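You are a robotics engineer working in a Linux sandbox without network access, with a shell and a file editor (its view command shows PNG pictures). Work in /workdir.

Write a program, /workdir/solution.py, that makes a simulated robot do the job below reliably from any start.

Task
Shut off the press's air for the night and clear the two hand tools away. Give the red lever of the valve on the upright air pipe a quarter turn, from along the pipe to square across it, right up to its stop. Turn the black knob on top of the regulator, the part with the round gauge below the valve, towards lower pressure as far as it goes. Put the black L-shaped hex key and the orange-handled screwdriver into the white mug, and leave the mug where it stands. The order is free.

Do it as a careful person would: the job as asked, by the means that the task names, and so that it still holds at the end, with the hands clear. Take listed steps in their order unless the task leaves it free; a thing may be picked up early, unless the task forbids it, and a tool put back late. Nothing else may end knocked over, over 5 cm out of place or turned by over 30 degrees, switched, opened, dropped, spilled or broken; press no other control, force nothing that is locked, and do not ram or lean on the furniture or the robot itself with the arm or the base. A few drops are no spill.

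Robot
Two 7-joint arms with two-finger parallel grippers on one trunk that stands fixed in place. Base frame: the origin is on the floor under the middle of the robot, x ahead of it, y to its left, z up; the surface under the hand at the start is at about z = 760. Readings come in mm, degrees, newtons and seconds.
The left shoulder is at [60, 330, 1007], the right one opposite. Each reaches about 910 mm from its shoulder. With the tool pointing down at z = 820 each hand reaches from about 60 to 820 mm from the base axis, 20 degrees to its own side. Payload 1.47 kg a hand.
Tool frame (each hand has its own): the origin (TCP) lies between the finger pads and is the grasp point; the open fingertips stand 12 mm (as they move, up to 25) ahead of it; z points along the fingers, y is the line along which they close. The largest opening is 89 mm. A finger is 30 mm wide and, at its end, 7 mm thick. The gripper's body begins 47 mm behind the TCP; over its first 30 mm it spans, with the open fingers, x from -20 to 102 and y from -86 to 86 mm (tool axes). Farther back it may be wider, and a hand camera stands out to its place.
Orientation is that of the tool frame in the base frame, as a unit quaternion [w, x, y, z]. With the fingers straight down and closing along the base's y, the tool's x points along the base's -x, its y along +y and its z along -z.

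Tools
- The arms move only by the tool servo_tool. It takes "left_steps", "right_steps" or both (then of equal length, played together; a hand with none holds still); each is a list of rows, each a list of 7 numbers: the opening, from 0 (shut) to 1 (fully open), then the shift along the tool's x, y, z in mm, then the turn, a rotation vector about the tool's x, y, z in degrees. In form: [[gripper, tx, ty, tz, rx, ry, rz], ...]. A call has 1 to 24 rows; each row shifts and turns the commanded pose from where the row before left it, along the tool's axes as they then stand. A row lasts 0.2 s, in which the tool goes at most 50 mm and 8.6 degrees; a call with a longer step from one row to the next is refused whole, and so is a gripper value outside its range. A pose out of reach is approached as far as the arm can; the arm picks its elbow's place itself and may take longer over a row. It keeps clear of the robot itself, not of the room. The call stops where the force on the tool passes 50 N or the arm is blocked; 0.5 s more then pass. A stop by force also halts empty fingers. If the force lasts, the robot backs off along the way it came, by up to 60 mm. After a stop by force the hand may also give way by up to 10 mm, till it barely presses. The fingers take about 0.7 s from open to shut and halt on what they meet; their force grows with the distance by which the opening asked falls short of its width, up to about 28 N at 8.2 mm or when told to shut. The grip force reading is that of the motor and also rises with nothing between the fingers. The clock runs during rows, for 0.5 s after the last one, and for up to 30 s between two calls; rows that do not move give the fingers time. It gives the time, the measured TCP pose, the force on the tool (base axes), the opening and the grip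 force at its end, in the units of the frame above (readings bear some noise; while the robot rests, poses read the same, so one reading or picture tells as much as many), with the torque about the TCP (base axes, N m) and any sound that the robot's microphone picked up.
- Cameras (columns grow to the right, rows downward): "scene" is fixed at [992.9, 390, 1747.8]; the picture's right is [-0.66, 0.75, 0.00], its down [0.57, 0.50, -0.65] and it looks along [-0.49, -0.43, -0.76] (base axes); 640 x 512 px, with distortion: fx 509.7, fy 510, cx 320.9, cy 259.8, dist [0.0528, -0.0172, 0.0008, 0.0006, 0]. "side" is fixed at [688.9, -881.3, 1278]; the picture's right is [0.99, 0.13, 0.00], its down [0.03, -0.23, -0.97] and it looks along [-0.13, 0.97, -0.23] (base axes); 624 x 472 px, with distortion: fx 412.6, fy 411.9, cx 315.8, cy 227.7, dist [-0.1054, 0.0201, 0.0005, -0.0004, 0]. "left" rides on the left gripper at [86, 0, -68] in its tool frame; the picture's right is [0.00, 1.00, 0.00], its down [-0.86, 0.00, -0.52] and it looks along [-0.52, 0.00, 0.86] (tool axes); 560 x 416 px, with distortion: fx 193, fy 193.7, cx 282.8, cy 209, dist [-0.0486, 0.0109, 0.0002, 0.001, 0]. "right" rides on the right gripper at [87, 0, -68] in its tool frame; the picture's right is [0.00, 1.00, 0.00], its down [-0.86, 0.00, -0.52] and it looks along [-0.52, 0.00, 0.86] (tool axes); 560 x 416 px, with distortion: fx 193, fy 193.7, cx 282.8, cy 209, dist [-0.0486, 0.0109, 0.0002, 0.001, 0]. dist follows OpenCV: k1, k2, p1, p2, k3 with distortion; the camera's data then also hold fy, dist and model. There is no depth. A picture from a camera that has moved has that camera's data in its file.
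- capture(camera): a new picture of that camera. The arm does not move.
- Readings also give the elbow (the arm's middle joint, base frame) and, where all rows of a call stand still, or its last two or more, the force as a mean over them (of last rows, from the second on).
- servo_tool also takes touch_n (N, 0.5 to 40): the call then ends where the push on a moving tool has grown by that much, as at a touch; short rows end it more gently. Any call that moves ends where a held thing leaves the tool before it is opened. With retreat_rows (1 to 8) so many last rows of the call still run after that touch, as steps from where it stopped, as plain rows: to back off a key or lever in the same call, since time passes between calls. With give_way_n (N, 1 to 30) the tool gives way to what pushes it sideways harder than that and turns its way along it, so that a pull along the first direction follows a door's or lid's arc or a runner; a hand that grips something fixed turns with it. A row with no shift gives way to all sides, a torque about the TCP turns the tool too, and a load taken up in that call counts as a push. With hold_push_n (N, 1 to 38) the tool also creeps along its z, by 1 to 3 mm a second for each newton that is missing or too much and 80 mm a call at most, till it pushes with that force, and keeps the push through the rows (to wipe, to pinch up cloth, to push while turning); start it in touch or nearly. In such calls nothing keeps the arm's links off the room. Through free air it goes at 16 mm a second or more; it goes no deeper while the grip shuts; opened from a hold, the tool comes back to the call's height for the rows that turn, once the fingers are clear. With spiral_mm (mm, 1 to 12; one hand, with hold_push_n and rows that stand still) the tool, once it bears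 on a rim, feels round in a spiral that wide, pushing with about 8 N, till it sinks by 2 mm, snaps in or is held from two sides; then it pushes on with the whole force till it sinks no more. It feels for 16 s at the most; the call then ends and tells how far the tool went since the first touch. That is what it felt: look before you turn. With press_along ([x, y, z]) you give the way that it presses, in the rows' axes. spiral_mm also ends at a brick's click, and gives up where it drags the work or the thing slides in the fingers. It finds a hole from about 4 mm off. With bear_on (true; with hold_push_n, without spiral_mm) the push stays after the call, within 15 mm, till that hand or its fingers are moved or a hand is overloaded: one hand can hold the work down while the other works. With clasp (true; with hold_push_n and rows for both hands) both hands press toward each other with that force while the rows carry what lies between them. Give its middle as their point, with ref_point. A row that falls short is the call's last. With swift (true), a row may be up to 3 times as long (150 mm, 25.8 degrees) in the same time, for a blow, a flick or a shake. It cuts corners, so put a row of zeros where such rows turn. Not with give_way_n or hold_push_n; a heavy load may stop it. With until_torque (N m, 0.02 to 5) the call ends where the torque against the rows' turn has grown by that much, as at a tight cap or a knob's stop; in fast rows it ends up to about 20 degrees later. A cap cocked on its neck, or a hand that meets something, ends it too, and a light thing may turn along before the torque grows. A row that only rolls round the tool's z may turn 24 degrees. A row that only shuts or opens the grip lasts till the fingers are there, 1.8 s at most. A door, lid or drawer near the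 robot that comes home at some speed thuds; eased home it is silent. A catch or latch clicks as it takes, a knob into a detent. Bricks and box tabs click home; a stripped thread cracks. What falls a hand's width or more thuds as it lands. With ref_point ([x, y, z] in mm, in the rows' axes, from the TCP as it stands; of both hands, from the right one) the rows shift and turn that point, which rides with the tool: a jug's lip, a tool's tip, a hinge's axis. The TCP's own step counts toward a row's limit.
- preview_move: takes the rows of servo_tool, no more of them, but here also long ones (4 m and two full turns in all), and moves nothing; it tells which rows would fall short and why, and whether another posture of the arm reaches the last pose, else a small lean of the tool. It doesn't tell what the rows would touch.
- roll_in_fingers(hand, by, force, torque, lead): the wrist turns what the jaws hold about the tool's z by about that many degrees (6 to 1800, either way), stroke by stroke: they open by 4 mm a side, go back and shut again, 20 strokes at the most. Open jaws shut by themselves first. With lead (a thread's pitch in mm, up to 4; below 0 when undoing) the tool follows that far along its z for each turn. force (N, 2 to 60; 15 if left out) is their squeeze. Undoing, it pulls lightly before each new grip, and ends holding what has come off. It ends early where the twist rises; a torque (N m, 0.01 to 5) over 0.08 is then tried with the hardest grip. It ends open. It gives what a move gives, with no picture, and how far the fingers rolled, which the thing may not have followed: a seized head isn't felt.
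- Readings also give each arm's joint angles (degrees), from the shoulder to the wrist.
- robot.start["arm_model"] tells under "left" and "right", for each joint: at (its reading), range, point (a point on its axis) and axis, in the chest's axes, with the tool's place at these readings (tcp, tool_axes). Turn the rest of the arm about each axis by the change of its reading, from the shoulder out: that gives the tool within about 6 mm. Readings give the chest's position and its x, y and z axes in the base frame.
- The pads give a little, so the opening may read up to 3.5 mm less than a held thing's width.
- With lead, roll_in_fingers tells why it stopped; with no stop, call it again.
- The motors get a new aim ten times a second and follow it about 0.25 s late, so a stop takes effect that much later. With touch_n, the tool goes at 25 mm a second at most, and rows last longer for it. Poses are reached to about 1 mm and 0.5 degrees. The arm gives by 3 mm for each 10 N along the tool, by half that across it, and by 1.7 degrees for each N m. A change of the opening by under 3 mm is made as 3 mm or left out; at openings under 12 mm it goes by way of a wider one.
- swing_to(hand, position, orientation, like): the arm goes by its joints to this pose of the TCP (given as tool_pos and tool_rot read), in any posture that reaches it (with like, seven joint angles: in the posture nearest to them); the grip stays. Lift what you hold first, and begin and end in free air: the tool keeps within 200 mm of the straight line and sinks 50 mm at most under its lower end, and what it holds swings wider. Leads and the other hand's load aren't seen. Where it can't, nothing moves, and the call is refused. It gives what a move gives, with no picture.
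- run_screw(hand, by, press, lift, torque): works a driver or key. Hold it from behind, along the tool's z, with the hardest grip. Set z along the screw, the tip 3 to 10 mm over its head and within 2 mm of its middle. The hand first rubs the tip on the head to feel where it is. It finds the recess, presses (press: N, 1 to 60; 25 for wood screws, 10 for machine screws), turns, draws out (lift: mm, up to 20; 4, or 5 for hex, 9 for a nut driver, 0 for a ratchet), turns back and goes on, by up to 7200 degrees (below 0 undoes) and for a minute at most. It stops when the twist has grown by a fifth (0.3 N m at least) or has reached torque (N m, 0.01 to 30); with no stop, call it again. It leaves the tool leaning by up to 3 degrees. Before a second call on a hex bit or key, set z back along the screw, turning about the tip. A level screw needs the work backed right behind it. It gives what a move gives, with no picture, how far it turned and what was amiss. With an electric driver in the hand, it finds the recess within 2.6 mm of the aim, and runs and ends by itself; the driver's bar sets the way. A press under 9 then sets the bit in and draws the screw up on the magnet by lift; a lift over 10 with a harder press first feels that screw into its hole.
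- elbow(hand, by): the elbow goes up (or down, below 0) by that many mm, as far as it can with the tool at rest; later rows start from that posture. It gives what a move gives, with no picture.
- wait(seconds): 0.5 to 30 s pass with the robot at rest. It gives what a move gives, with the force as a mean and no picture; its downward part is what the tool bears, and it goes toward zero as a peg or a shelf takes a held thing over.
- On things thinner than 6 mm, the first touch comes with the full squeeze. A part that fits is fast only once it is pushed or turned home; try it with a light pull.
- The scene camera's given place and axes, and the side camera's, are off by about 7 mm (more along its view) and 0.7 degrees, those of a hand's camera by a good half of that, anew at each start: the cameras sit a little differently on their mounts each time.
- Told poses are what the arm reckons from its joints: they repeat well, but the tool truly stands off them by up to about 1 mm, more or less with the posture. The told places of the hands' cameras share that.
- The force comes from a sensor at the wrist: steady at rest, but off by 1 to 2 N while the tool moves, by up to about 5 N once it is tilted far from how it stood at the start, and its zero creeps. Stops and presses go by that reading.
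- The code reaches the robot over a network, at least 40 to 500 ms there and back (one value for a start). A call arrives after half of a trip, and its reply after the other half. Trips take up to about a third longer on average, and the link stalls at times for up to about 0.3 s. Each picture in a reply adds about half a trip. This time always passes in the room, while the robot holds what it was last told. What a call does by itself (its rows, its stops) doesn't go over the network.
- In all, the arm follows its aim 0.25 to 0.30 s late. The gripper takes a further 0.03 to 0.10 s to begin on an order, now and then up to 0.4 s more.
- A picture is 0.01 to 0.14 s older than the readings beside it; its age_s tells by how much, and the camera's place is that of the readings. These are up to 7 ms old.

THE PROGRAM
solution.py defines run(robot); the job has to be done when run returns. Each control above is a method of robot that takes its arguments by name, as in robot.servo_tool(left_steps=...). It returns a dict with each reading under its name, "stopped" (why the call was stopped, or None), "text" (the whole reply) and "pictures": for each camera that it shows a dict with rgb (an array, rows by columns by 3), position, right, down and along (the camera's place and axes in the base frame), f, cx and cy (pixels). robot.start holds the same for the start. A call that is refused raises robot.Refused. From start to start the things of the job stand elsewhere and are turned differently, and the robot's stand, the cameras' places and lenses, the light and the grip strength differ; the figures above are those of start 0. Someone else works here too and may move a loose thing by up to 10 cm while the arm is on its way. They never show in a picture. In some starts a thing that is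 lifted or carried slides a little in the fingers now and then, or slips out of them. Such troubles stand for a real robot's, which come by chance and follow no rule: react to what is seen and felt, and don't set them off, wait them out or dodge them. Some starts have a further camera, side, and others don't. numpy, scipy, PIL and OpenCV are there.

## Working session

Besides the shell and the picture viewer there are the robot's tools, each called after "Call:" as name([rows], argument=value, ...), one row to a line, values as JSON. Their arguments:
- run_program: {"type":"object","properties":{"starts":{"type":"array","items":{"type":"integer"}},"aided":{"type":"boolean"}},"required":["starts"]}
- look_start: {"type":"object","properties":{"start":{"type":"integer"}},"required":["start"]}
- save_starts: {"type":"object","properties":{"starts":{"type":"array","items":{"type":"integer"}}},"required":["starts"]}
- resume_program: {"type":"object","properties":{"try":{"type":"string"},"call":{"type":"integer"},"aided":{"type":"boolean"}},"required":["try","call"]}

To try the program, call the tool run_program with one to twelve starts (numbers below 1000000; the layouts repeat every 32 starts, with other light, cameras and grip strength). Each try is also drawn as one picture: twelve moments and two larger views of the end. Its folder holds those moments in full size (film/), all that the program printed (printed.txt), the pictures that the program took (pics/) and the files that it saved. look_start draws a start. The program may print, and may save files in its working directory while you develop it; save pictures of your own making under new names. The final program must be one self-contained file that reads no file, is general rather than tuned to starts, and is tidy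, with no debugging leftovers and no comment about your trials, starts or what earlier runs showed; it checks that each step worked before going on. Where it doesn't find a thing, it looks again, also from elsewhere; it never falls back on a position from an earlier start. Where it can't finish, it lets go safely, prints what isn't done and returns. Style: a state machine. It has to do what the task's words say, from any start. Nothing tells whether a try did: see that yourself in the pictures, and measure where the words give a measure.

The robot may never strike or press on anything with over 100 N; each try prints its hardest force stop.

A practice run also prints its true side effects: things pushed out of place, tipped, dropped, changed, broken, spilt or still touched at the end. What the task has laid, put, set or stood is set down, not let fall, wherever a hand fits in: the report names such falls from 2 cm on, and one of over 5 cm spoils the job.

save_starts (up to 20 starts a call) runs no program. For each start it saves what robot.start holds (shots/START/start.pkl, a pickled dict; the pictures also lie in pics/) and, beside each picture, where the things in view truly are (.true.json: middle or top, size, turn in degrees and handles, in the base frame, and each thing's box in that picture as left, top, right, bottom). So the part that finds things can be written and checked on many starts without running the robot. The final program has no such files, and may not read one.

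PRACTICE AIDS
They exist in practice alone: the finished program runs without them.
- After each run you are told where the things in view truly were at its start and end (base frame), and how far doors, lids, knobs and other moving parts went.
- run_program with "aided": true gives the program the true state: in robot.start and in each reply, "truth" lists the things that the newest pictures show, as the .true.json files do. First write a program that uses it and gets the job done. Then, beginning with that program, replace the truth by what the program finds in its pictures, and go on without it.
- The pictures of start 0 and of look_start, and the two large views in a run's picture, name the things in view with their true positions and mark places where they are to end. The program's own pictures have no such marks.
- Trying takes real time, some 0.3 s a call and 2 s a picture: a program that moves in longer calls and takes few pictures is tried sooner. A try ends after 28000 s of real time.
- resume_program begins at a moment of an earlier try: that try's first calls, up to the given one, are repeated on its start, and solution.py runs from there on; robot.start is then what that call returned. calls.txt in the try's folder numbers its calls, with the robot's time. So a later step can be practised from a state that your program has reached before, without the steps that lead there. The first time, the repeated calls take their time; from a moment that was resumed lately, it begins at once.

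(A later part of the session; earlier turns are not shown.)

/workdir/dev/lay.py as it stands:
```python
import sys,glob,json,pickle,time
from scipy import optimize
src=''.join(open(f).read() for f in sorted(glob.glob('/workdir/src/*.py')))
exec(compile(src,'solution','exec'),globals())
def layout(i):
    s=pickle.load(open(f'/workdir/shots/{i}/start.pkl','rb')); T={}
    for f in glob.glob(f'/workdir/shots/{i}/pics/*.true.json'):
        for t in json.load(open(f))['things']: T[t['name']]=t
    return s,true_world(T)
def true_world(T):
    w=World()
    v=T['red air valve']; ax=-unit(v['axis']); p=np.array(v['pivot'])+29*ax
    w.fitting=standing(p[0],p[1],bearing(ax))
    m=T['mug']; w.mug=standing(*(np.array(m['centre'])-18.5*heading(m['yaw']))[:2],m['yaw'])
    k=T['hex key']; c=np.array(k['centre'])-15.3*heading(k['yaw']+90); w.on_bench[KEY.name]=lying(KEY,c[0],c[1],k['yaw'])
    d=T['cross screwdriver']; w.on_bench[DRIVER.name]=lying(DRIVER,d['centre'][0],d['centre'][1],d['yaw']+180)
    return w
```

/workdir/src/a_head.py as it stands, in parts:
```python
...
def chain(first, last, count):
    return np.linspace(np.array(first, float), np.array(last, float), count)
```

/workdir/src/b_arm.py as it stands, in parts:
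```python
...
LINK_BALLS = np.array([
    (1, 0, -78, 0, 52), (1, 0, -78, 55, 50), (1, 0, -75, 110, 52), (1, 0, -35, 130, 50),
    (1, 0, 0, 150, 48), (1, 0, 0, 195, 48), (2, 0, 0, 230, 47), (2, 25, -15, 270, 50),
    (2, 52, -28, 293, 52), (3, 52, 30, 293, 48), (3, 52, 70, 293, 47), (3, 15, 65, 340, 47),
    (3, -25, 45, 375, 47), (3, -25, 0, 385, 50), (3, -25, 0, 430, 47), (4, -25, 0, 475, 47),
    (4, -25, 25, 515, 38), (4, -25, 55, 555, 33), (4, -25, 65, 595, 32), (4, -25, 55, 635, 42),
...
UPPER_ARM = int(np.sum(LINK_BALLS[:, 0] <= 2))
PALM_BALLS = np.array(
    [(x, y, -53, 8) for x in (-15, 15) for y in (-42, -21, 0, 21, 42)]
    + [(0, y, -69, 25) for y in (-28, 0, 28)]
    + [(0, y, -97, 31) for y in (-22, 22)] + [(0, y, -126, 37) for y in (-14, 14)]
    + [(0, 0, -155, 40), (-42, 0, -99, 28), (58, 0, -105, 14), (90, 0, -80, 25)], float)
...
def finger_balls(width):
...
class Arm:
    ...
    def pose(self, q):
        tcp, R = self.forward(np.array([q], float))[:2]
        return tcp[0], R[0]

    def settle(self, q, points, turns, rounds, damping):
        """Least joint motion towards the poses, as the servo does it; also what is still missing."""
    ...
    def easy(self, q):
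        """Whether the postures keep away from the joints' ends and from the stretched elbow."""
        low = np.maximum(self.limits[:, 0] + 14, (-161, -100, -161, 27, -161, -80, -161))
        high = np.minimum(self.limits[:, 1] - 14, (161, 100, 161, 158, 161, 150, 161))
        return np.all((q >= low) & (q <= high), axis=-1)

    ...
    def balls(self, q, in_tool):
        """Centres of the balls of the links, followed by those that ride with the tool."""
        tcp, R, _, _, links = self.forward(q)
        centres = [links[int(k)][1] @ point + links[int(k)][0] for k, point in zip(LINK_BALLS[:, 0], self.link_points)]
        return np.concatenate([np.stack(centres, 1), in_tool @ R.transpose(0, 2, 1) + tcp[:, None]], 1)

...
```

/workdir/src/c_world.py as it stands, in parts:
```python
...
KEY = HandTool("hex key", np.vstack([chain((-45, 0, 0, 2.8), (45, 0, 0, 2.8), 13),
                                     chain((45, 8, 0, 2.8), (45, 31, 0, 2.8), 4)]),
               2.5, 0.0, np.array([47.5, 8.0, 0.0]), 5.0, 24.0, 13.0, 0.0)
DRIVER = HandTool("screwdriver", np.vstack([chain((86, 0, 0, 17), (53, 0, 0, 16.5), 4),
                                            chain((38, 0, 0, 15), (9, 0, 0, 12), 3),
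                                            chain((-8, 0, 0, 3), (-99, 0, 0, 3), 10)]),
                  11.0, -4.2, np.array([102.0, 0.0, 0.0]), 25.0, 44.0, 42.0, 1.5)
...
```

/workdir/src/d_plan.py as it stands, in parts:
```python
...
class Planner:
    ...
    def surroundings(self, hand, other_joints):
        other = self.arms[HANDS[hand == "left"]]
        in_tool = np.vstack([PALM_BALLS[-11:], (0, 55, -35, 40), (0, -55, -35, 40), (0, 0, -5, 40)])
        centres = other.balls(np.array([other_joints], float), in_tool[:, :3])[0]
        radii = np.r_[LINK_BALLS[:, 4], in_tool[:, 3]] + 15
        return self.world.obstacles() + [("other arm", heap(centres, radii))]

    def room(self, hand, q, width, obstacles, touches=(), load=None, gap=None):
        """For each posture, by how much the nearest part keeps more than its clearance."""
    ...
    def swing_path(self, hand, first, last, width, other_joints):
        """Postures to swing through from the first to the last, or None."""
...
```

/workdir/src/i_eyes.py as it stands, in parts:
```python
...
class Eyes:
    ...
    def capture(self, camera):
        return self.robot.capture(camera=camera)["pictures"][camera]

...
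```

```bash
cd /workdir/dev; export OMP_NUM_THREADS=1; cat > t3.py <<'EOF'
from lay import *
s,w=layout(1027%32); w.lever=90; w.on_bench.pop(KEY.name); w.in_mug[DRIVER.name]=(np.zeros(3),88*Z)
P=Planner(s,w); arm=P.arms['right']; q=np.array([[60.3, 28.5, 25.1, 127.4, -81.7, 101.6, -23.8]])
in_tool=np.vstack([PALM_BALLS,finger_balls(42)]); c=arm.balls(q,in_tool[:,:3]); rad=np.r_[LINK_BALLS[:,4],in_tool[:,3]]
for n,d in P.surroundings('right',P.arms['left'].parked):
    g=(d(c)-rad)[0][UPPER_ARM:]; i=g.argmin()+UPPER_ARM
    if g.min()<60: print(n,g.min().round(1),i-len(LINK_BALLS),c[0,i].round())
print(arm.pose(q[0]), arm.easy(q))
obs=P.surroundings('right',P.arms['left'].parked)
print(P.room('right',chain(q[0],arm.parked,20),42,obs,gap=22).round())
for up in (0,30,60,90,120):
    p,R=arm.pose(q[0]); qq,m=arm.settle(q,(p+up*Z)[None],R[None],10,1e-4)
    print(up,qq.round(),P.room('right',qq,42,obs,gap=22).round(),P.swing_path('right',qq[0],arm.parked,42,P.arms['left'].parked) is not None)
EOF
python t3.py; cd ..; cat > solution.py <<'EOF'
def run(robot):
    r = robot.start
    print({k: v for k, v in r.items() if k not in ('pictures', 'truth', 'text', 'arm_model')})
    for c in ('scene', 'side'):
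        try:
            robot.capture(camera=c)
        except Exception as e:
            print(c, e)
EOF
head -c 600 runs/034_start1049/calls.txt; ls -la runs/034_start1049; ls runs/034_start1049/pics | tail -22 | tr '\n' ' '
```

```text
bench 17.6 20 [259.  42. 803.]
robot 37.5 -6 [ 99.  53. 969.]
mug 39.1 23 [367.  29. 873.]
mug -12.1 21 [369.  29. 896.]
other arm 46.3 -7 [124. 112. 998.]
(array([341.0834828 ,  12.91622722, 885.78945043]), array([[-7.66049061e-02,  3.39759953e-01,  9.37387302e-01],
       [ 2.75019563e-02,  9.40512247e-01, -3.38645097e-01],
       [-9.96682241e-01, -1.61896245e-04, -8.13919015e-02]])) [ True]
[-34. -82. -67. -80. -99. -65. -20.  33.  85. 137. 135. 129. 124. 119.
 114. 108. 102.  95.  86.  74.]
0 [[ 60.  28.  25. 127. -82. 102. -24.]] [-34.] False
30 [[ 60.  24.  26. 129. -81. 101. -27.]] [-34.] False
60 [[ 59.  19.  27. 129. -80. 101. -31.]] [-34.] True
90 [[ 58.  14.  28. 130. -79. 100. -35.]] [-32.] True
120 [[ 57.  10.  29. 130. -78. 100. -39.]] [-3.] True
1 1.6 s swing_to
2 3.2 s swing_to
3 4.8 s swing_to
4 6.5 s swing_to
5 8.7 s swing_to
6 10.1 s swing_to
7 11.2 s swing_to
8 12.4 s swing_to
9 13.6 s swing_to
10 14.7 s swing_to
11 16.9 s swing_to
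12 18.4 s swing_to
13 19.8 s swing_to
14 20.9 s swing_to
15 22.1 s swing_to
16 22.3 s capture
17 25.3 s swing_to
18 25.5 s capture
19 28.4 s swing_to
20 30.9 s swing_to
21 32.8 s swing_to
22 34.6 s swing_to
23 37.1 s swing_to
24 39.0 s swing_to
25 39.2 s capture
26 42.2 s swing_to
27 42.6 s capture
28 46.8 s swing_to
29 48.7 s swing_to
30 51.2 s swing_to
31 53.0 s swing_to
32 53.2 s capture
33 58.4 s stotal 1328
drwxr-xr-x   4 agent agent    4096 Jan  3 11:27 .
drwxr-xr-x 163 agent agent    4096 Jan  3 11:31 ..
-rw-r--r--   1 agent agent    4044 Jan  1  1970 calls.txt
drwxr-xr-x   2 agent agent    4096 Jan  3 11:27 film
-rw-r--r--   1 agent agent 1242806 Jan  1  1970 film.png
drwxr-xr-x   2 agent agent    4096 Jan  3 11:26 pics
-rw-r--r--   1 agent agent     217 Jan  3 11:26 printed.txt
-rw-r--r--   1 agent agent   88107 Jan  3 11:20 solution.py
141_left.json 141_left.png 151_right.json 151_right.png 164_right.json 164_right.png 168_right.json 168_right.png 181_right.json 181_right.png 184_right.json 184_right.png 192_scene.json 192_scene.png 201_left.json 201_left.png 207_right.json 207_right.png 215_scene.json 215_scene.png 226_left.json 226_left.png 
```

Call:
resume_program(try="034_start1049", call=163)

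```text
start 1049: the program ran to its end; ended at 290 s after 2 calls; force stops 0; side effects: none; picture: runs/036_start1049/film.png
truly, at the start (base frame, mm): red air valve middle [871.0, 0.0, 1179.0], turned to 0.0 degrees (shut 90.0, open 0.0); pressure knob middle [900.0, -95.0, 971.0], turned to 200.0 degrees (shut 0.0, open 320.0); hex key middle [621.0, -80.0, 762.0], turned 109.0 degrees; mug middle [348.0, -75.0, 807.0], turned -32.0 degrees; cross screwdriver middle [816.0, -189.0, 775.0], turned 53.0 degrees
truly, at the end (base frame, mm): red air valve middle [871.0, 54.0, 1125.0], turned to 90.0 degrees (shut 90.0, open 0.0); pressure knob middle [900.0, -95.0, 971.0], turned to -0.0 degrees (shut 0.0, open 320.0); hex key middle [345.0, -80.0, 814.0], turned 133.0 degrees; mug middle [348.0, -75.0, 807.0], turned -32.0 degrees; cross screwdriver middle [561.0, -244.0, 775.0], turned 52.0 degrees
truly, parts that move: red air valve turns from 90 (shut) to 0 (open) degrees: 0 at the start, 0 to 90 on the way, 90 at the end; pressure knob turns from 0 (shut) to 320 (open) degrees: 200 at the start, -0 to 200.2 on the way, -0 at the end
{'stopped': None, 'time_s': 289.4, 'left_tool_pos': [264.2, 472.2, 1311.3], 'left_tool_rot': [-0.01, 0.954, 0.299, 0.025], 'left_ft_force': [-0.2, 0.0, 0.3], 'left_torque': [-0.02, -0.01, 0.02], 'left_width': 88.9, 'left_finger_force': 0.1, 'left_joint angles': [-33.3, -25.3, -0.6, 80.5, -0.6, 121.7, 0.6], 'left_elbow': [-4.9, 287.9, 1294.2], 'right_tool_pos': [410.3, -250.0, 1172.5], 'right_tool_rot': [0.207, 0.895, 0.395, -0.015], 'right_ft_force': [0.1, -0.4, 0.3], 'right_torque': [0.08, 0.01, 0.03], 'right_width': 12.7, 'right_finger_force': 0.1, 'right_joint angles': [-24.2, -28.2, 37.5, 107.0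, -6.8, 92.0, -37.7], 'right_elbow': [-20.2, -259.0, 1285.1], 'chest position': [-0.1, 0.0, 1006.8], 'chest axes': [[1.0, -0.0001, 0.0001], [0.0001, 1.0, 0.0], [-0.0001, 0.0, 1.0]]}
```

Call:
resume_program(try="034_start1049", call=184)

```text
start 1049: the program ran to its end; ended at 337 s after 2 calls; force stops 1, the hardest at 62 N; side effects: none; picture: runs/037_start1049/film.png
truly, at the start (base frame, mm): red air valve middle [871.0, 0.0, 1179.0], turned to 0.0 degrees (shut 90.0, open 0.0); pressure knob middle [900.0, -95.0, 971.0], turned to 200.0 degrees (shut 0.0, open 320.0); hex key middle [621.0, -80.0, 762.0], turned 109.0 degrees; mug middle [348.0, -75.0, 807.0], turned -32.0 degrees; cross screwdriver middle [816.0, -189.0, 775.0], turned 53.0 degrees
truly, at the end (base frame, mm): red air valve middle [871.0, 54.0, 1125.0], turned to 90.0 degrees (shut 90.0, open 0.0); pressure knob middle [900.0, -95.0, 971.0], turned to -0.0 degrees (shut 0.0, open 320.0); hex key middle [350.0, -85.0, 815.0], turned 159.0 degrees; mug middle [348.0, -75.0, 807.0], turned -32.0 degrees; cross screwdriver middle [320.0, -45.0, 862.0], turned 112.0 degrees; umbrella shaft middle [589.0, -715.0, 767.0], turned -80.0 degrees
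truly, parts that move: red air valve turns from 90 (shut) to 0 (open) degrees: 0 at the start, 0 to 90 on the way, 90 at the end; pressure knob turns from 0 (shut) to 320 (open) degrees: 200 at the start, -0 to 200 on the way, -0 at the end
{'stopped': 'stopped (right hand): the force on the tool passed its limit at 62 N (the readings are from after the stop); the commanded pose is now the measured one', 'time_s': 336.4, 'left_tool_pos': [265.1, 472.1, 1311.8], 'left_tool_rot': [-0.01, 0.954, 0.3, 0.025], 'left_ft_force': [-0.5, 0.0, 0.3], 'left_torque': [-0.02, -0.06, 0.01], 'left_width': 88.9, 'left_finger_force': 0.1, 'left_joint angles': [-33.4, -25.1, -0.6, 80.2, -0.6, 121.8, 0.7], 'left_elbow': [-3.9, 287.9, 1295.2], 'right_tool_pos': [365.1, -280.7, 802.1], 'right_tool_rot': [-0.598, 0.626, 0.501, -0.001], 'right_ft_force': [1.4, 0.8, 0.7], 'right_torque': [-0.08, 0.02, 0.22], 'right_width': 40.8, 'right_finger_force': 1.4, 'right_joint angles': [-77.5, 70.3, 63.6, 117.9, -9.8, 85.6, -70.5], 'right_elbow': [166.8, -597.0, 1084.1], 'chest position': [0.0, -0.1, 1006.8], 'chest axes': [[1.0, -0.0002, 0.0], [0.0002, 1.0, 0.0001], [0.0, -0.0001, 1.0]], 'stops so far': '1, the hardest at 62 N', 'stopped (right hand)': 'the force on the tool passed its limit at 62 N (the readings are from after the stop); the commanded pose is now the measured one'}
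```

Call:
resume_program(try="034_start1049", call=164)

```text
start 1049: the program ran to its end; ended at 292 s after 2 calls; force stops 0; side effects: none; picture: runs/038_start1049/film.png
truly, at the start (base frame, mm): red air valve middle [871.0, 0.0, 1179.0], turned to 0.0 degrees (shut 90.0, open 0.0); pressure knob middle [900.0, -95.0, 971.0], turned to 200.0 degrees (shut 0.0, open 320.0); hex key middle [621.0, -80.0, 762.0], turned 109.0 degrees; mug middle [348.0, -75.0, 807.0], turned -32.0 degrees; cross screwdriver middle [816.0, -189.0, 775.0], turned 53.0 degrees
truly, at the end (base frame, mm): red air valve middle [871.0, 54.0, 1125.0], turned to 90.0 degrees (shut 90.0, open 0.0); pressure knob middle [900.0, -95.0, 971.0], turned to -0.0 degrees (shut 0.0, open 320.0); hex key middle [345.0, -80.0, 814.0], turned 133.0 degrees; mug middle [348.0, -75.0, 807.0], turned -32.0 degrees; cross screwdriver middle [561.0, -244.0, 775.0], turned 52.0 degrees
truly, parts that move: red air valve turns from 90 (shut) to 0 (open) degrees: 0 at the start, 0 to 90 on the way, 90 at the end; pressure knob turns from 0 (shut) to 320 (open) degrees: 200 at the start, -0 to 200 on the way, -0 at the end
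{'stopped': None, 'time_s': 291.2, 'left_tool_pos': [264.3, 472.2, 1311.2], 'left_tool_rot': [-0.01, 0.954, 0.299, 0.025], 'left_ft_force': [-0.3, 0.5, 0.3], 'left_torque': [-0.09, -0.03, 0.02], 'left_width': 88.9, 'left_finger_force': 0.1, 'left_joint angles': [-33.3, -25.3, -0.6, 80.5, -0.6, 121.7, 0.6], 'left_elbow': [-4.9, 287.9, 1294.2], 'right_tool_pos': [263.5, -472.6, 1312.2], 'right_tool_rot': [0.008, 0.953, -0.302, 0.024], 'right_ft_force': [-0.2, 0.0, 0.2], 'right_torque': [0.03, -0.02, 0.02], 'right_width': 12.7, 'right_finger_force': 0.1, 'right_joint angles': [-33.7, -24.9, -0.7, 79.9, -0.4, 122.1, 0.7], 'right_elbow': [-3.2, -289.0, 1295.1], 'chest position': [-0.1, 0.1, 1006.8], 'chest axes': [[1.0, -0.0001, 0.0], [0.0001, 1.0, -0.0001], [0.0, 0.0001, 1.0]]}
```

```bash
cd /workdir; cat > solution.py <<'EOF'
def run(robot):
    r = robot.start
    print({k: v for k, v in r.items() if k not in ('pictures', 'truth', 'text', 'arm_model') and 'chest' not in k})
EOF
for s in 1027 1028; do awk '{printf "%s:%s%s ", $1, $2, substr($4,1,2)}' runs/034_start$s/calls.txt; echo; echo; done
```

```text
1:1.6sw 2:3.0sw 3:4.5sw 4:6.0sw 5:7.3sw 6:8.6sw 7:9.6sw 8:10.8sw 9:12.1sw 10:13.4sw 11:14.8sw 12:16.1sw 13:17.2sw 14:18.2sw 15:18.3ca 16:20.2sw 17:20.2ca 18:22.8sw 19:24.5sw 20:26.3sw 21:28.1sw 22:29.6sw 23:31.1sw 24:31.2ca 25:33.4sw 26:33.5ca 27:39.1sw 28:41.5sw 29:42.9sw 30:44.3sw 31:45.4sw 32:46.5sw 33:48.2sw 34:49.3sw 35:50.4sw 36:51.3sw 37:51.4ca 38:54.3se 39:56.1se 40:59.3se 41:60.5se 42:65.8se 43:66.8se 44:68.7se 45:69.9se 46:73.1se 47:74.1se 48:76.0se 49:77.8se 50:83.0se 51:84.8se 52:86.8se 53:88.0se 54:91.2se 55:93.3se 56:95.2se 57:96.4se 58:99.6se 59:101.7se 60:103.5se 61:104.7se 62:107.1se 63:108.1se 64:109.1se 65:110.5se 66:111.7se 67:112.6se 68:113.6se 69:114.8se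 70:115.7se 71:117.0se 72:118.2se 73:118.3ca 74:121.2sw 75:122.8sw 76:124.4sw 77:126.0sw 78:128.4sw 79:129.5sw 80:130.9sw 81:132.1sw 82:133.2sw 83:135.0sw 84:136.3sw 85:137.6sw 86:137.7ca 87:141.0se 88:142.2se 89:143.8se 90:144.8se 91:145.6se 92:146.4se 93:147.2se 94:148.7se 95:149.9se 96:151.2se 97:152.4se 98:153.8se 99:155.1se 100:156.1se 101:156.9se 102:158.5se 103:159.9se 104:160.0ca 105:164.4sw 106:166.8sw 107:168.5sw 108:170.1sw 109:171.8sw 110:174.3sw 111:174.4ca 112:177.2se 113:179.0se 114:180.9se 115:182.2se 116:183.3se 117:184.5se 118:190.7se 119:196.1se 120:199.1se 121:200.8se 122:202.4se 123:203.9sw 124:205.3sw 125:207.5sw 126:208.8sw 127:211.2sw 128:212.7sw 129:212.8ca 130:218.5sw 131:220.9sw 132:223.2sw 133:224.8sw 134:227.0se 135:227.0ca 136:229.6se 137:230.7se 138:232.6se 139:233.9se 140:234.9se 141:236.1se 142:240.5se 143:241.5se 144:242.5se 145:243.9se 146:244.0ca 147:248.1sw 148:249.6sw 149:251.1sw 150:252.6sw 151:252.6ca 152:255.4se 153:256.6se 154:258.6se 155:259.6se 156:261.4se 157:266.9se 158:269.9se 159:269.9ca 160:274.5se 161:275.5se 162:277.1se 163:278.9sw 164:281.3sw 165:283.1sw 166:284.7sw 167:287.1sw 168:288.8sw 169:288.9ca 170:297.3sw 171:299.6sw 172:302.1sw 173:303.8sw 174:305.2se 175:305.2ca 176:308.3se 177:309.5se 178:311.5se 179:313.3se 180:315.1se 181:319.9se 182:320.0ca 183:324.6se 184:325.6se 185:327.2se 186:336.2sw 187:338.4sw 188:339.7sw 189:341.1sw 190:343.1sw 191:345.4sw 192:347.7sw 193:347.8ca 194:349.4sw 195:350.9sw 

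1:1.6sw 2:3.1sw 3:4.6sw 4:6.1sw 5:7.5sw 6:9.0sw 7:10.0sw 8:11.1sw 9:12.2sw 10:13.4sw 11:14.8sw 12:16.1sw 13:17.4sw 14:18.5sw 15:19.6sw 16:19.7ca 17:21.7sw 18:21.8ca 19:24.5sw 20:26.3sw 21:28.7sw 22:30.6sw 23:32.8sw 24:34.1sw 25:36.2sw 26:37.6sw 27:37.7ca 28:40.8sw 29:40.9ca 30:46.2sw 31:48.6sw 32:51.2sw 33:52.6sw 34:53.7sw 35:54.8sw 36:56.9sw 37:58.0sw 38:59.8sw 39:60.8sw 40:60.9ca 41:63.2se 42:65.1se 43:68.3se 44:69.5se 45:72.8se 46:74.0se 47:75.9se 48:77.1se 49:80.4se 50:81.4se 51:83.3se 52:84.3se 53:87.6se 54:88.6se 55:91.4se 56:92.5se 57:95.7se 58:96.8se 59:98.8se 60:100.0se 61:103.4se 62:104.5se 63:106.5se 64:108.2se 65:110.5se 66:111.5se 67:113.4se 68:115.0se 69:115.9se 70:116.9se 71:118.2se 72:119.3se 73:120.9se 74:121.9se 75:123.2se 76:124.1se 77:125.3se 78:126.8se 79:127.7se 80:129.1se 81:131.1se 82:131.2ca 83:134.3sw 84:135.8sw 85:137.6sw 86:139.5sw 87:141.9sw 88:143.1sw 89:144.4sw 90:146.4sw 91:147.4sw 92:148.6sw 93:149.7sw 94:150.9sw 95:152.3sw 96:152.4ca 97:155.7se 98:157.1se 99:158.8se 100:159.8se 101:160.7se 102:161.5se 103:162.4se 104:163.6se 105:164.9se 106:166.2se 107:167.4se 108:168.7se 109:169.9se 110:171.0se 111:171.8se 112:173.5se 113:174.9se 114:175.1ca 115:185.2sw 116:187.0sw 117:189.5sw 118:191.2sw 119:192.7sw 120:194.3sw 121:194.4ca 122:196.9se 123:198.2se 124:200.1se 125:201.4se 126:202.5se 127:203.5se 128:204.6se 129:206.1se 130:207.9se 131:209.9sw 132:211.5sw 133:213.2sw 134:215.7sw 135:215.8ca 136:223.2sw 137:225.1sw 138:227.4sw 139:229.1sw 140:230.6se 141:230.7ca 142:233.2se 143:235.0se 144:236.9se 145:238.3se 146:239.3se 147:240.8se 148:247.0se 149:248.8se 150:249.8se 151:251.4se 152:253.8sw 153:255.2sw 154:256.7sw 155:258.0sw 156:260.4sw 157:262.1sw 158:262.2ca 159:270.5sw 160:272.9sw 161:274.6sw 162:276.7sw 163:278.1sw 164:279.2sw 165:281.1sw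 166:282.4se 167:282.5ca 168:285.8se 169:287.1se 170:289.2se 171:290.2se 172:292.1se 173:295.7se 174:295.8ca 175:300.4se 176:301.5se 177:303.1se 178:305.0sw 179:306.5sw 180:308.4sw 181:310.8sw 182:312.4sw 183:312.6ca 184:324.1sw 185:325.8sw 186:327.9sw 187:329.3sw 188:331.5sw 189:333.2sw 190:334.7se 191:334.8ca 192:337.4se 193:338.6se 194:340.7se 195:341.9se 196:343.9se 197:349.3se 198:350.2se 199:350.3ca 200:355.3se 201:356.4se 202:358.0se 203:359.8sw 204:362.0sw 205:364.2sw 206:365.8sw 207:368.2sw 208:369.9sw 209:370.1ca 210:372.7sw 211:374.3sw 
```

Call:
resume_program(try="034_start1027", call=119)

```text
start 1027: the program ran to its end; ended at 196 s after 0 calls; force stops 0; side effects: hex key is still touched; picture: runs/039_start1027/film.png
truly, at the start (base frame, mm): red air valve middle [821.0, 50.0, 1179.0], turned to 0.0 degrees (shut 90.0, open 0.0); pressure knob middle [850.0, -45.0, 971.0], turned to 200.0 degrees (shut 0.0, open 320.0); hex key middle [652.0, 10.0, 762.0], turned -175.0 degrees; mug middle [448.0, 3.0, 807.0], turned 45.0 degrees; cross screwdriver middle [436.0, -329.0, 775.0], turned -87.0 degrees
truly, at the end (base frame, mm): red air valve middle [821.0, 104.0, 1125.0], turned to 90.0 degrees (shut 90.0, open 0.0); pressure knob middle [850.0, -45.0, 971.0], turned to -0.0 degrees (shut 0.0, open 320.0); hex key middle [523.0, -263.0, 763.0], turned 57.0 degrees; mug middle [448.0, 3.0, 807.0], turned 45.0 degrees; cross screwdriver middle [436.0, -329.0, 775.0], turned -87.0 degrees; umbrella shaft middle [691.0, -612.0, 767.0], turned -84.0 degrees; umbrella shaft middle [712.0, -615.0, 780.0], turned -86.0 degrees; umbrella shaft middle [723.0, -611.0, 769.0], turned -87.0 degrees; umbrella shaft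 middle [736.0, -610.0, 767.0], turned -88.0 degrees; umbrella shaft middle [660.0, -648.0, 777.0], turned -82.0 degrees; umbrella shaft middle [539.0, -665.0, 767.0], turned -80.0 degrees; umbrella shaft middle [669.0, -648.0, 767.0], turned -82.0 degrees; umbrella shaft middle [682.0, -644.0, 767.0], turned -84.0 degrees; umbrella shaft middle [676.0, -648.0, 778.0], turned -83.0 degrees; umbrella shaft middle [748.0, -610.0, 770.0], turned -89.0 degrees; umbrella shaft middle [690.0, -646.0, 778.0], turned -84.0 degrees
truly, parts that move: red air valve turns from 90 (shut) to 0 (open) degrees: 0 at the start, 0 to 90 on the way, 90 at the end; pressure knob turns from 0 (shut) to 320 (open) degrees: 200 at the start, -0 to 200 on the way, -0 at the end
{'stopped': None, 'time_s': 196.1, 'left_tool_pos': [264.7, 472.2, 1312.7], 'left_tool_rot': [-0.008, 0.954, 0.299, 0.027], 'left_ft_force': [0.1, 0.1, -0.1], 'left_torque': [-0.01, 0.02, 0.0], 'left_width': 88.8, 'left_finger_force': 0.0, 'left_joint angles': [-33.0, -25.0, -0.9, 79.9, -0.4, 121.9, 0.7], 'left_elbow': [-4.0, 288.9, 1294.9], 'right_tool_pos': [545.0, -255.1, 784.7], 'right_tool_rot': [0.002, -0.479, 0.878, -0.003], 'right_ft_force': [0.0, -0.2, 0.0], 'right_torque': [0.01, 0.01, -0.01], 'right_width': 6.4, 'right_finger_force': 27.3, 'right_joint angles': [72.7, 49.4, -70.0, 119.5, 58.5, 56.6, 93.0], 'right_elbow': [177.1, -121.0, 1183.8], "right joints allow a turn about the tool's z of": [90.0, -300.0]}
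```

Call:
resume_program(try="034_start1028", call=129)

```text
start 1028: the program ran to its end; ended at 206 s after 0 calls; force stops 1, the hardest at 50 N; side effects: none; picture: runs/040_start1028/film.png
truly, at the start (base frame, mm): red air valve middle [821.0, 50.0, 1179.0], turned to 0.0 degrees (shut 90.0, open 0.0); pressure knob middle [850.0, -45.0, 971.0], turned to 200.0 degrees (shut 0.0, open 320.0); hex key middle [543.0, -243.0, 762.0], turned -93.0 degrees; mug middle [324.0, -34.0, 807.0], turned 96.0 degrees; cross screwdriver middle [365.0, -251.0, 775.0], turned 54.0 degrees
truly, at the end (base frame, mm): red air valve middle [821.0, 104.0, 1125.0], turned to 90.0 degrees (shut 90.0, open 0.0); pressure knob middle [850.0, -45.0, 971.0], turned to 0.0 degrees (shut 0.0, open 320.0); hex key middle [545.0, -243.0, 762.0], turned -93.0 degrees; mug middle [324.0, -34.0, 807.0], turned 96.0 degrees; cross screwdriver middle [365.0, -251.0, 775.0], turned 54.0 degrees; umbrella shaft middle [691.0, -611.0, 767.0], turned -84.0 degrees; umbrella shaft middle [712.0, -615.0, 780.0], turned -86.0 degrees; umbrella shaft middle [539.0, -665.0, 767.0], turned -80.0 degrees; umbrella shaft middle [723.0, -611.0, 769.0], turned -87.0 degrees; umbrella shaft middle [660.0, -647.0, 777.0], turned -82.0 degrees; umbrella shaft middle [669.0, -647.0, 767.0], turned -82.0 degrees; umbrella shaft middle [736.0, -610.0, 767.0], turned -88.0 degrees; umbrella shaft middle [683.0, -644.0, 767.0], turned -84.0 degrees; umbrella shaft middle [676.0, -648.0, 778.0], turned -83.0 degrees; umbrella shaft middle [690.0, -646.0, 778.0], turned -84.0 degrees; umbrella shaft middle [748.0, -610.0, 770.0], turned -89.0 degrees
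truly, parts that move: red air valve turns from 90 (shut) to 0 (open) degrees: 0 at the start, 0 to 90 on the way, 90 at the end; pressure knob turns from 0 (shut) to 320 (open) degrees: 200 at the start, -0 to 200 on the way, 0 at the end
{'stopped': None, 'time_s': 206.1, 'left_tool_pos': [264.8, 471.9, 1311.5], 'left_tool_rot': [-0.01, 0.953, 0.302, 0.026], 'left_ft_force': [-0.1, 0.0, 0.1], 'left_mean force': [-0.15, -0.01, 0.01], 'left_torque': [0.0, -0.03, 0.0], 'left_width': 88.9, 'left_finger_force': 0.1, 'left_joint angles': [-33.2, -25.2, -0.7, 80.4, -0.6, 121.6, 1.0], 'left_elbow': [-5.0, 288.1, 1294.1], 'right_tool_pos': [527.9, -263.4, 788.7], 'right_tool_rot': [0.002, 0.727, 0.687, 0.0], 'right_ft_force': [0.3, 0.2, -0.2], 'right_mean force': [0.14, 0.04, 0.36], 'right_torque': [-0.02, 0.06, 0.0], 'right_width': 24.1, 'right_finger_force': 0.1, 'right_joint angles': [-49.5, 32.7, 59.1, 125.4, -41.8, 44.5, -49.1], 'right_elbow': [212.0, -437.9, 1239.0], "right joints allow a turn about the tool's z of": [250.0, -140.0], 'stops so far': '1, the hardest at 50 N'}
```

Call:
resume_program(try="034_start1028", call=127)

```text
start 1028: the program ran to its end; ended at 204 s after 0 calls; force stops 0; side effects: hex key is still touched; picture: runs/041_start1028/film.png
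truly, at the start (base frame, mm): red air valve middle [821.0, 50.0, 1179.0], turned to 0.0 degrees (shut 90.0, open 0.0); pressure knob middle [850.0, -45.0, 971.0], turned to 200.0 degrees (shut 0.0, open 320.0); hex key middle [543.0, -243.0, 762.0], turned -93.0 degrees; mug middle [324.0, -34.0, 807.0], turned 96.0 degrees; cross screwdriver middle [365.0, -251.0, 775.0], turned 54.0 degrees
truly, at the end (base frame, mm): red air valve middle [821.0, 104.0, 1125.0], turned to 90.0 degrees (shut 90.0, open 0.0); pressure knob middle [850.0, -45.0, 971.0], turned to 0.0 degrees (shut 0.0, open 320.0); hex key middle [544.0, -243.0, 763.0], turned -93.0 degrees; mug middle [324.0, -34.0, 807.0], turned 96.0 degrees; cross screwdriver middle [365.0, -251.0, 775.0], turned 54.0 degrees; umbrella shaft middle [691.0, -611.0, 767.0], turned -84.0 degrees; umbrella shaft middle [712.0, -615.0, 780.0], turned -86.0 degrees; umbrella shaft middle [539.0, -665.0, 767.0], turned -80.0 degrees; umbrella shaft middle [723.0, -611.0, 769.0], turned -87.0 degrees; umbrella shaft middle [660.0, -647.0, 777.0], turned -82.0 degrees; umbrella shaft middle [669.0, -647.0, 767.0], turned -82.0 degrees; umbrella shaft middle [736.0, -610.0, 767.0], turned -88.0 degrees; umbrella shaft middle [683.0, -644.0, 767.0], turned -84.0 degrees; umbrella shaft middle [676.0, -648.0, 778.0], turned -83.0 degrees; umbrella shaft middle [690.0, -646.0, 778.0], turned -84.0 degrees; umbrella shaft middle [748.0, -610.0, 770.0], turned -89.0 degrees
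truly, parts that move: red air valve turns from 90 (shut) to 0 (open) degrees: 0 at the start, 0 to 90 on the way, 90 at the end; pressure knob turns from 0 (shut) to 320 (open) degrees: 200 at the start, -0 to 200 on the way, 0 at the end
{'stopped': None, 'time_s': 203.5, 'left_tool_pos': [264.5, 472.0, 1311.5], 'left_tool_rot': [-0.009, 0.953, 0.302, 0.026], 'left_ft_force': [-0.3, 0.1, 0.0], 'left_mean force': [-0.32, 0.11, -0.03], 'left_torque': [-0.01, -0.05, 0.0], 'left_width': 88.9, 'left_finger_force': 0.1, 'left_joint angles': [-33.2, -25.2, -0.7, 80.4, -0.6, 121.6, 1.0], 'left_elbow': [-5.0, 288.1, 1294.1], 'right_tool_pos': [527.3, -263.6, 784.7], 'right_tool_rot': [0.001, 0.724, 0.69, 0.0], 'right_ft_force': [-2.6, -0.5, 9.7], 'right_mean force': [-2.67, -0.69, 9.72], 'right_torque': [0.0, 0.09, 0.03], 'right_width': 6.1, 'right_finger_force': 27.7, 'right_joint angles': [-49.3, 33.4, 58.7, 125.3, -42.4, 44.3, -49.3], 'right_elbow': [214.0, -439.9, 1237.0], "right joints allow a turn about the tool's z of": [250.0, -140.0]}
```

Call:
resume_program(try="034_start1027", call=141)

```text
start 1027: the program ran to its end; ended at 236 s after 0 calls; force stops 1, the hardest at 50 N; side effects: hex key is still touched; picture: runs/042_start1027/film.png
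truly, at the start (base frame, mm): red air valve middle [821.0, 50.0, 1179.0], turned to 0.0 degrees (shut 90.0, open 0.0); pressure knob middle [850.0, -45.0, 971.0], turned to 200.0 degrees (shut 0.0, open 320.0); hex key middle [652.0, 10.0, 762.0], turned -175.0 degrees; mug middle [448.0, 3.0, 807.0], turned 45.0 degrees; cross screwdriver middle [436.0, -329.0, 775.0], turned -87.0 degrees
truly, at the end (base frame, mm): red air valve middle [821.0, 104.0, 1125.0], turned to 90.0 degrees (shut 90.0, open 0.0); pressure knob middle [850.0, -45.0, 971.0], turned to -0.0 degrees (shut 0.0, open 320.0); hex key middle [498.0, -303.0, 763.0], turned 26.0 degrees; mug middle [448.0, 3.0, 807.0], turned 45.0 degrees; cross screwdriver middle [436.0, -329.0, 775.0], turned -87.0 degrees; umbrella shaft middle [691.0, -612.0, 767.0], turned -84.0 degrees; umbrella shaft middle [539.0, -665.0, 767.0], turned -80.0 degrees; umbrella shaft middle [712.0, -615.0, 780.0], turned -86.0 degrees; umbrella shaft middle [660.0, -648.0, 777.0], turned -82.0 degrees; umbrella shaft middle [723.0, -611.0, 769.0], turned -87.0 degrees; umbrella shaft middle [669.0, -648.0, 767.0], turned -82.0 degrees; umbrella shaft middle [676.0, -648.0, 778.0], turned -83.0 degrees; umbrella shaft middle [682.0, -644.0, 767.0], turned -84.0 degrees; umbrella shaft middle [736.0, -610.0, 767.0], turned -88.0 degrees; umbrella shaft middle [690.0, -646.0, 778.0], turned -84.0 degrees; umbrella shaft middle [748.0, -610.0, 770.0], turned -89.0 degrees
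truly, parts that move: red air valve turns from 90 (shut) to 0 (open) degrees: 0 at the start, 0 to 90 on the way, 90 at the end; pressure knob turns from 0 (shut) to 320 (open) degrees: 200 at the start, -0 to 200 on the way, -0 at the end
{'stopped': None, 'time_s': 236.1, 'left_tool_pos': [264.6, 472.5, 1312.4], 'left_tool_rot': [-0.007, 0.954, 0.3, 0.024], 'left_ft_force': [0.4, 0.1, 0.0], 'left_mean force': [0.4, -0.08, 0.04], 'left_torque': [-0.03, 0.06, 0.02], 'left_width': 88.8, 'left_finger_force': 0.1, 'left_joint angles': [-33.5, -24.8, -0.7, 79.8, -0.3, 122.1, 0.6], 'left_elbow': [-3.3, 288.9, 1295.0], 'right_tool_pos': [522.8, -306.6, 784.4], 'right_tool_rot': [0.0, 0.973, 0.229, 0.0], 'right_ft_force': [-2.2, -0.5, 10.6], 'right_mean force': [-2.68, -0.45, 10.14], 'right_torque': [-0.04, 0.07, 0.01], 'right_width': 6.4, 'right_finger_force': 27.3, 'right_joint angles': [36.8, 19.8, -33.6, 129.3, 18.9, 35.4, -37.3], 'right_elbow': [189.9, -269.0, 1268.0], "right joints allow a turn about the tool's z of": [240.0, -150.0], 'stops so far': '1, the hardest at 50 N'}
```

```bash
cd /workdir && ls . src dev aided && wc -l src/*.py && cat mk.sh
```

```text
.:
__pycache__
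aided
dev
exp
mk.sh
old
pics
runs
shots
solution.py
src
start0
sub.py
tab.py
v

aided:
g_eyes.py
h_job.py
z_dbg.py
z_hops.py
z_log.py

dev:
V0.npy
V1.npy
V2.npy
V3.npy
V4.npy
V5.npy
base.py
bias.py
brief.sh
cal.py
cam0.py
d0.py
data.py
dims.py
dv.py
dv2.py
e1.py
e2.py
e3.py
e4.py
e5.py
ev.py
ev0.py
hfit.py
hp.py
hp2.py
hs.py
hs2.py
kin0.py
ks.py
ks2.py
lay.py
map.py
mont.py
nd.py
offs2.py
offsets.pkl
p1.py
p2.py
pf.py
sc.py
sc2.py
sc3.py
show.py
sim.py
sw.py
t.py
t185.py
t2.py
t3.py
x1.py

src:
a_head.py
b_arm.py
c_world.py
d_plan.py
e_ways.py
f_body.py
g_sight.py
h_find.py
i_eyes.py
j_job.py
  102 src/a_head.py
  127 src/b_arm.py
  152 src/c_world.py
  179 src/d_plan.py
  255 src/e_ways.py
  132 src/f_body.py
  203 src/g_sight.py
  133 src/h_find.py
  170 src/i_eyes.py
  335 src/j_job.py
 1788 total
#!/bin/bash
cd /workdir
if [ "$1" = dev ]; then cat src/*.py aided/z_log.py > solution.py; else cat src/*.py > solution.py; fi
python -m py_compile solution.py && wc -l solution.py
```

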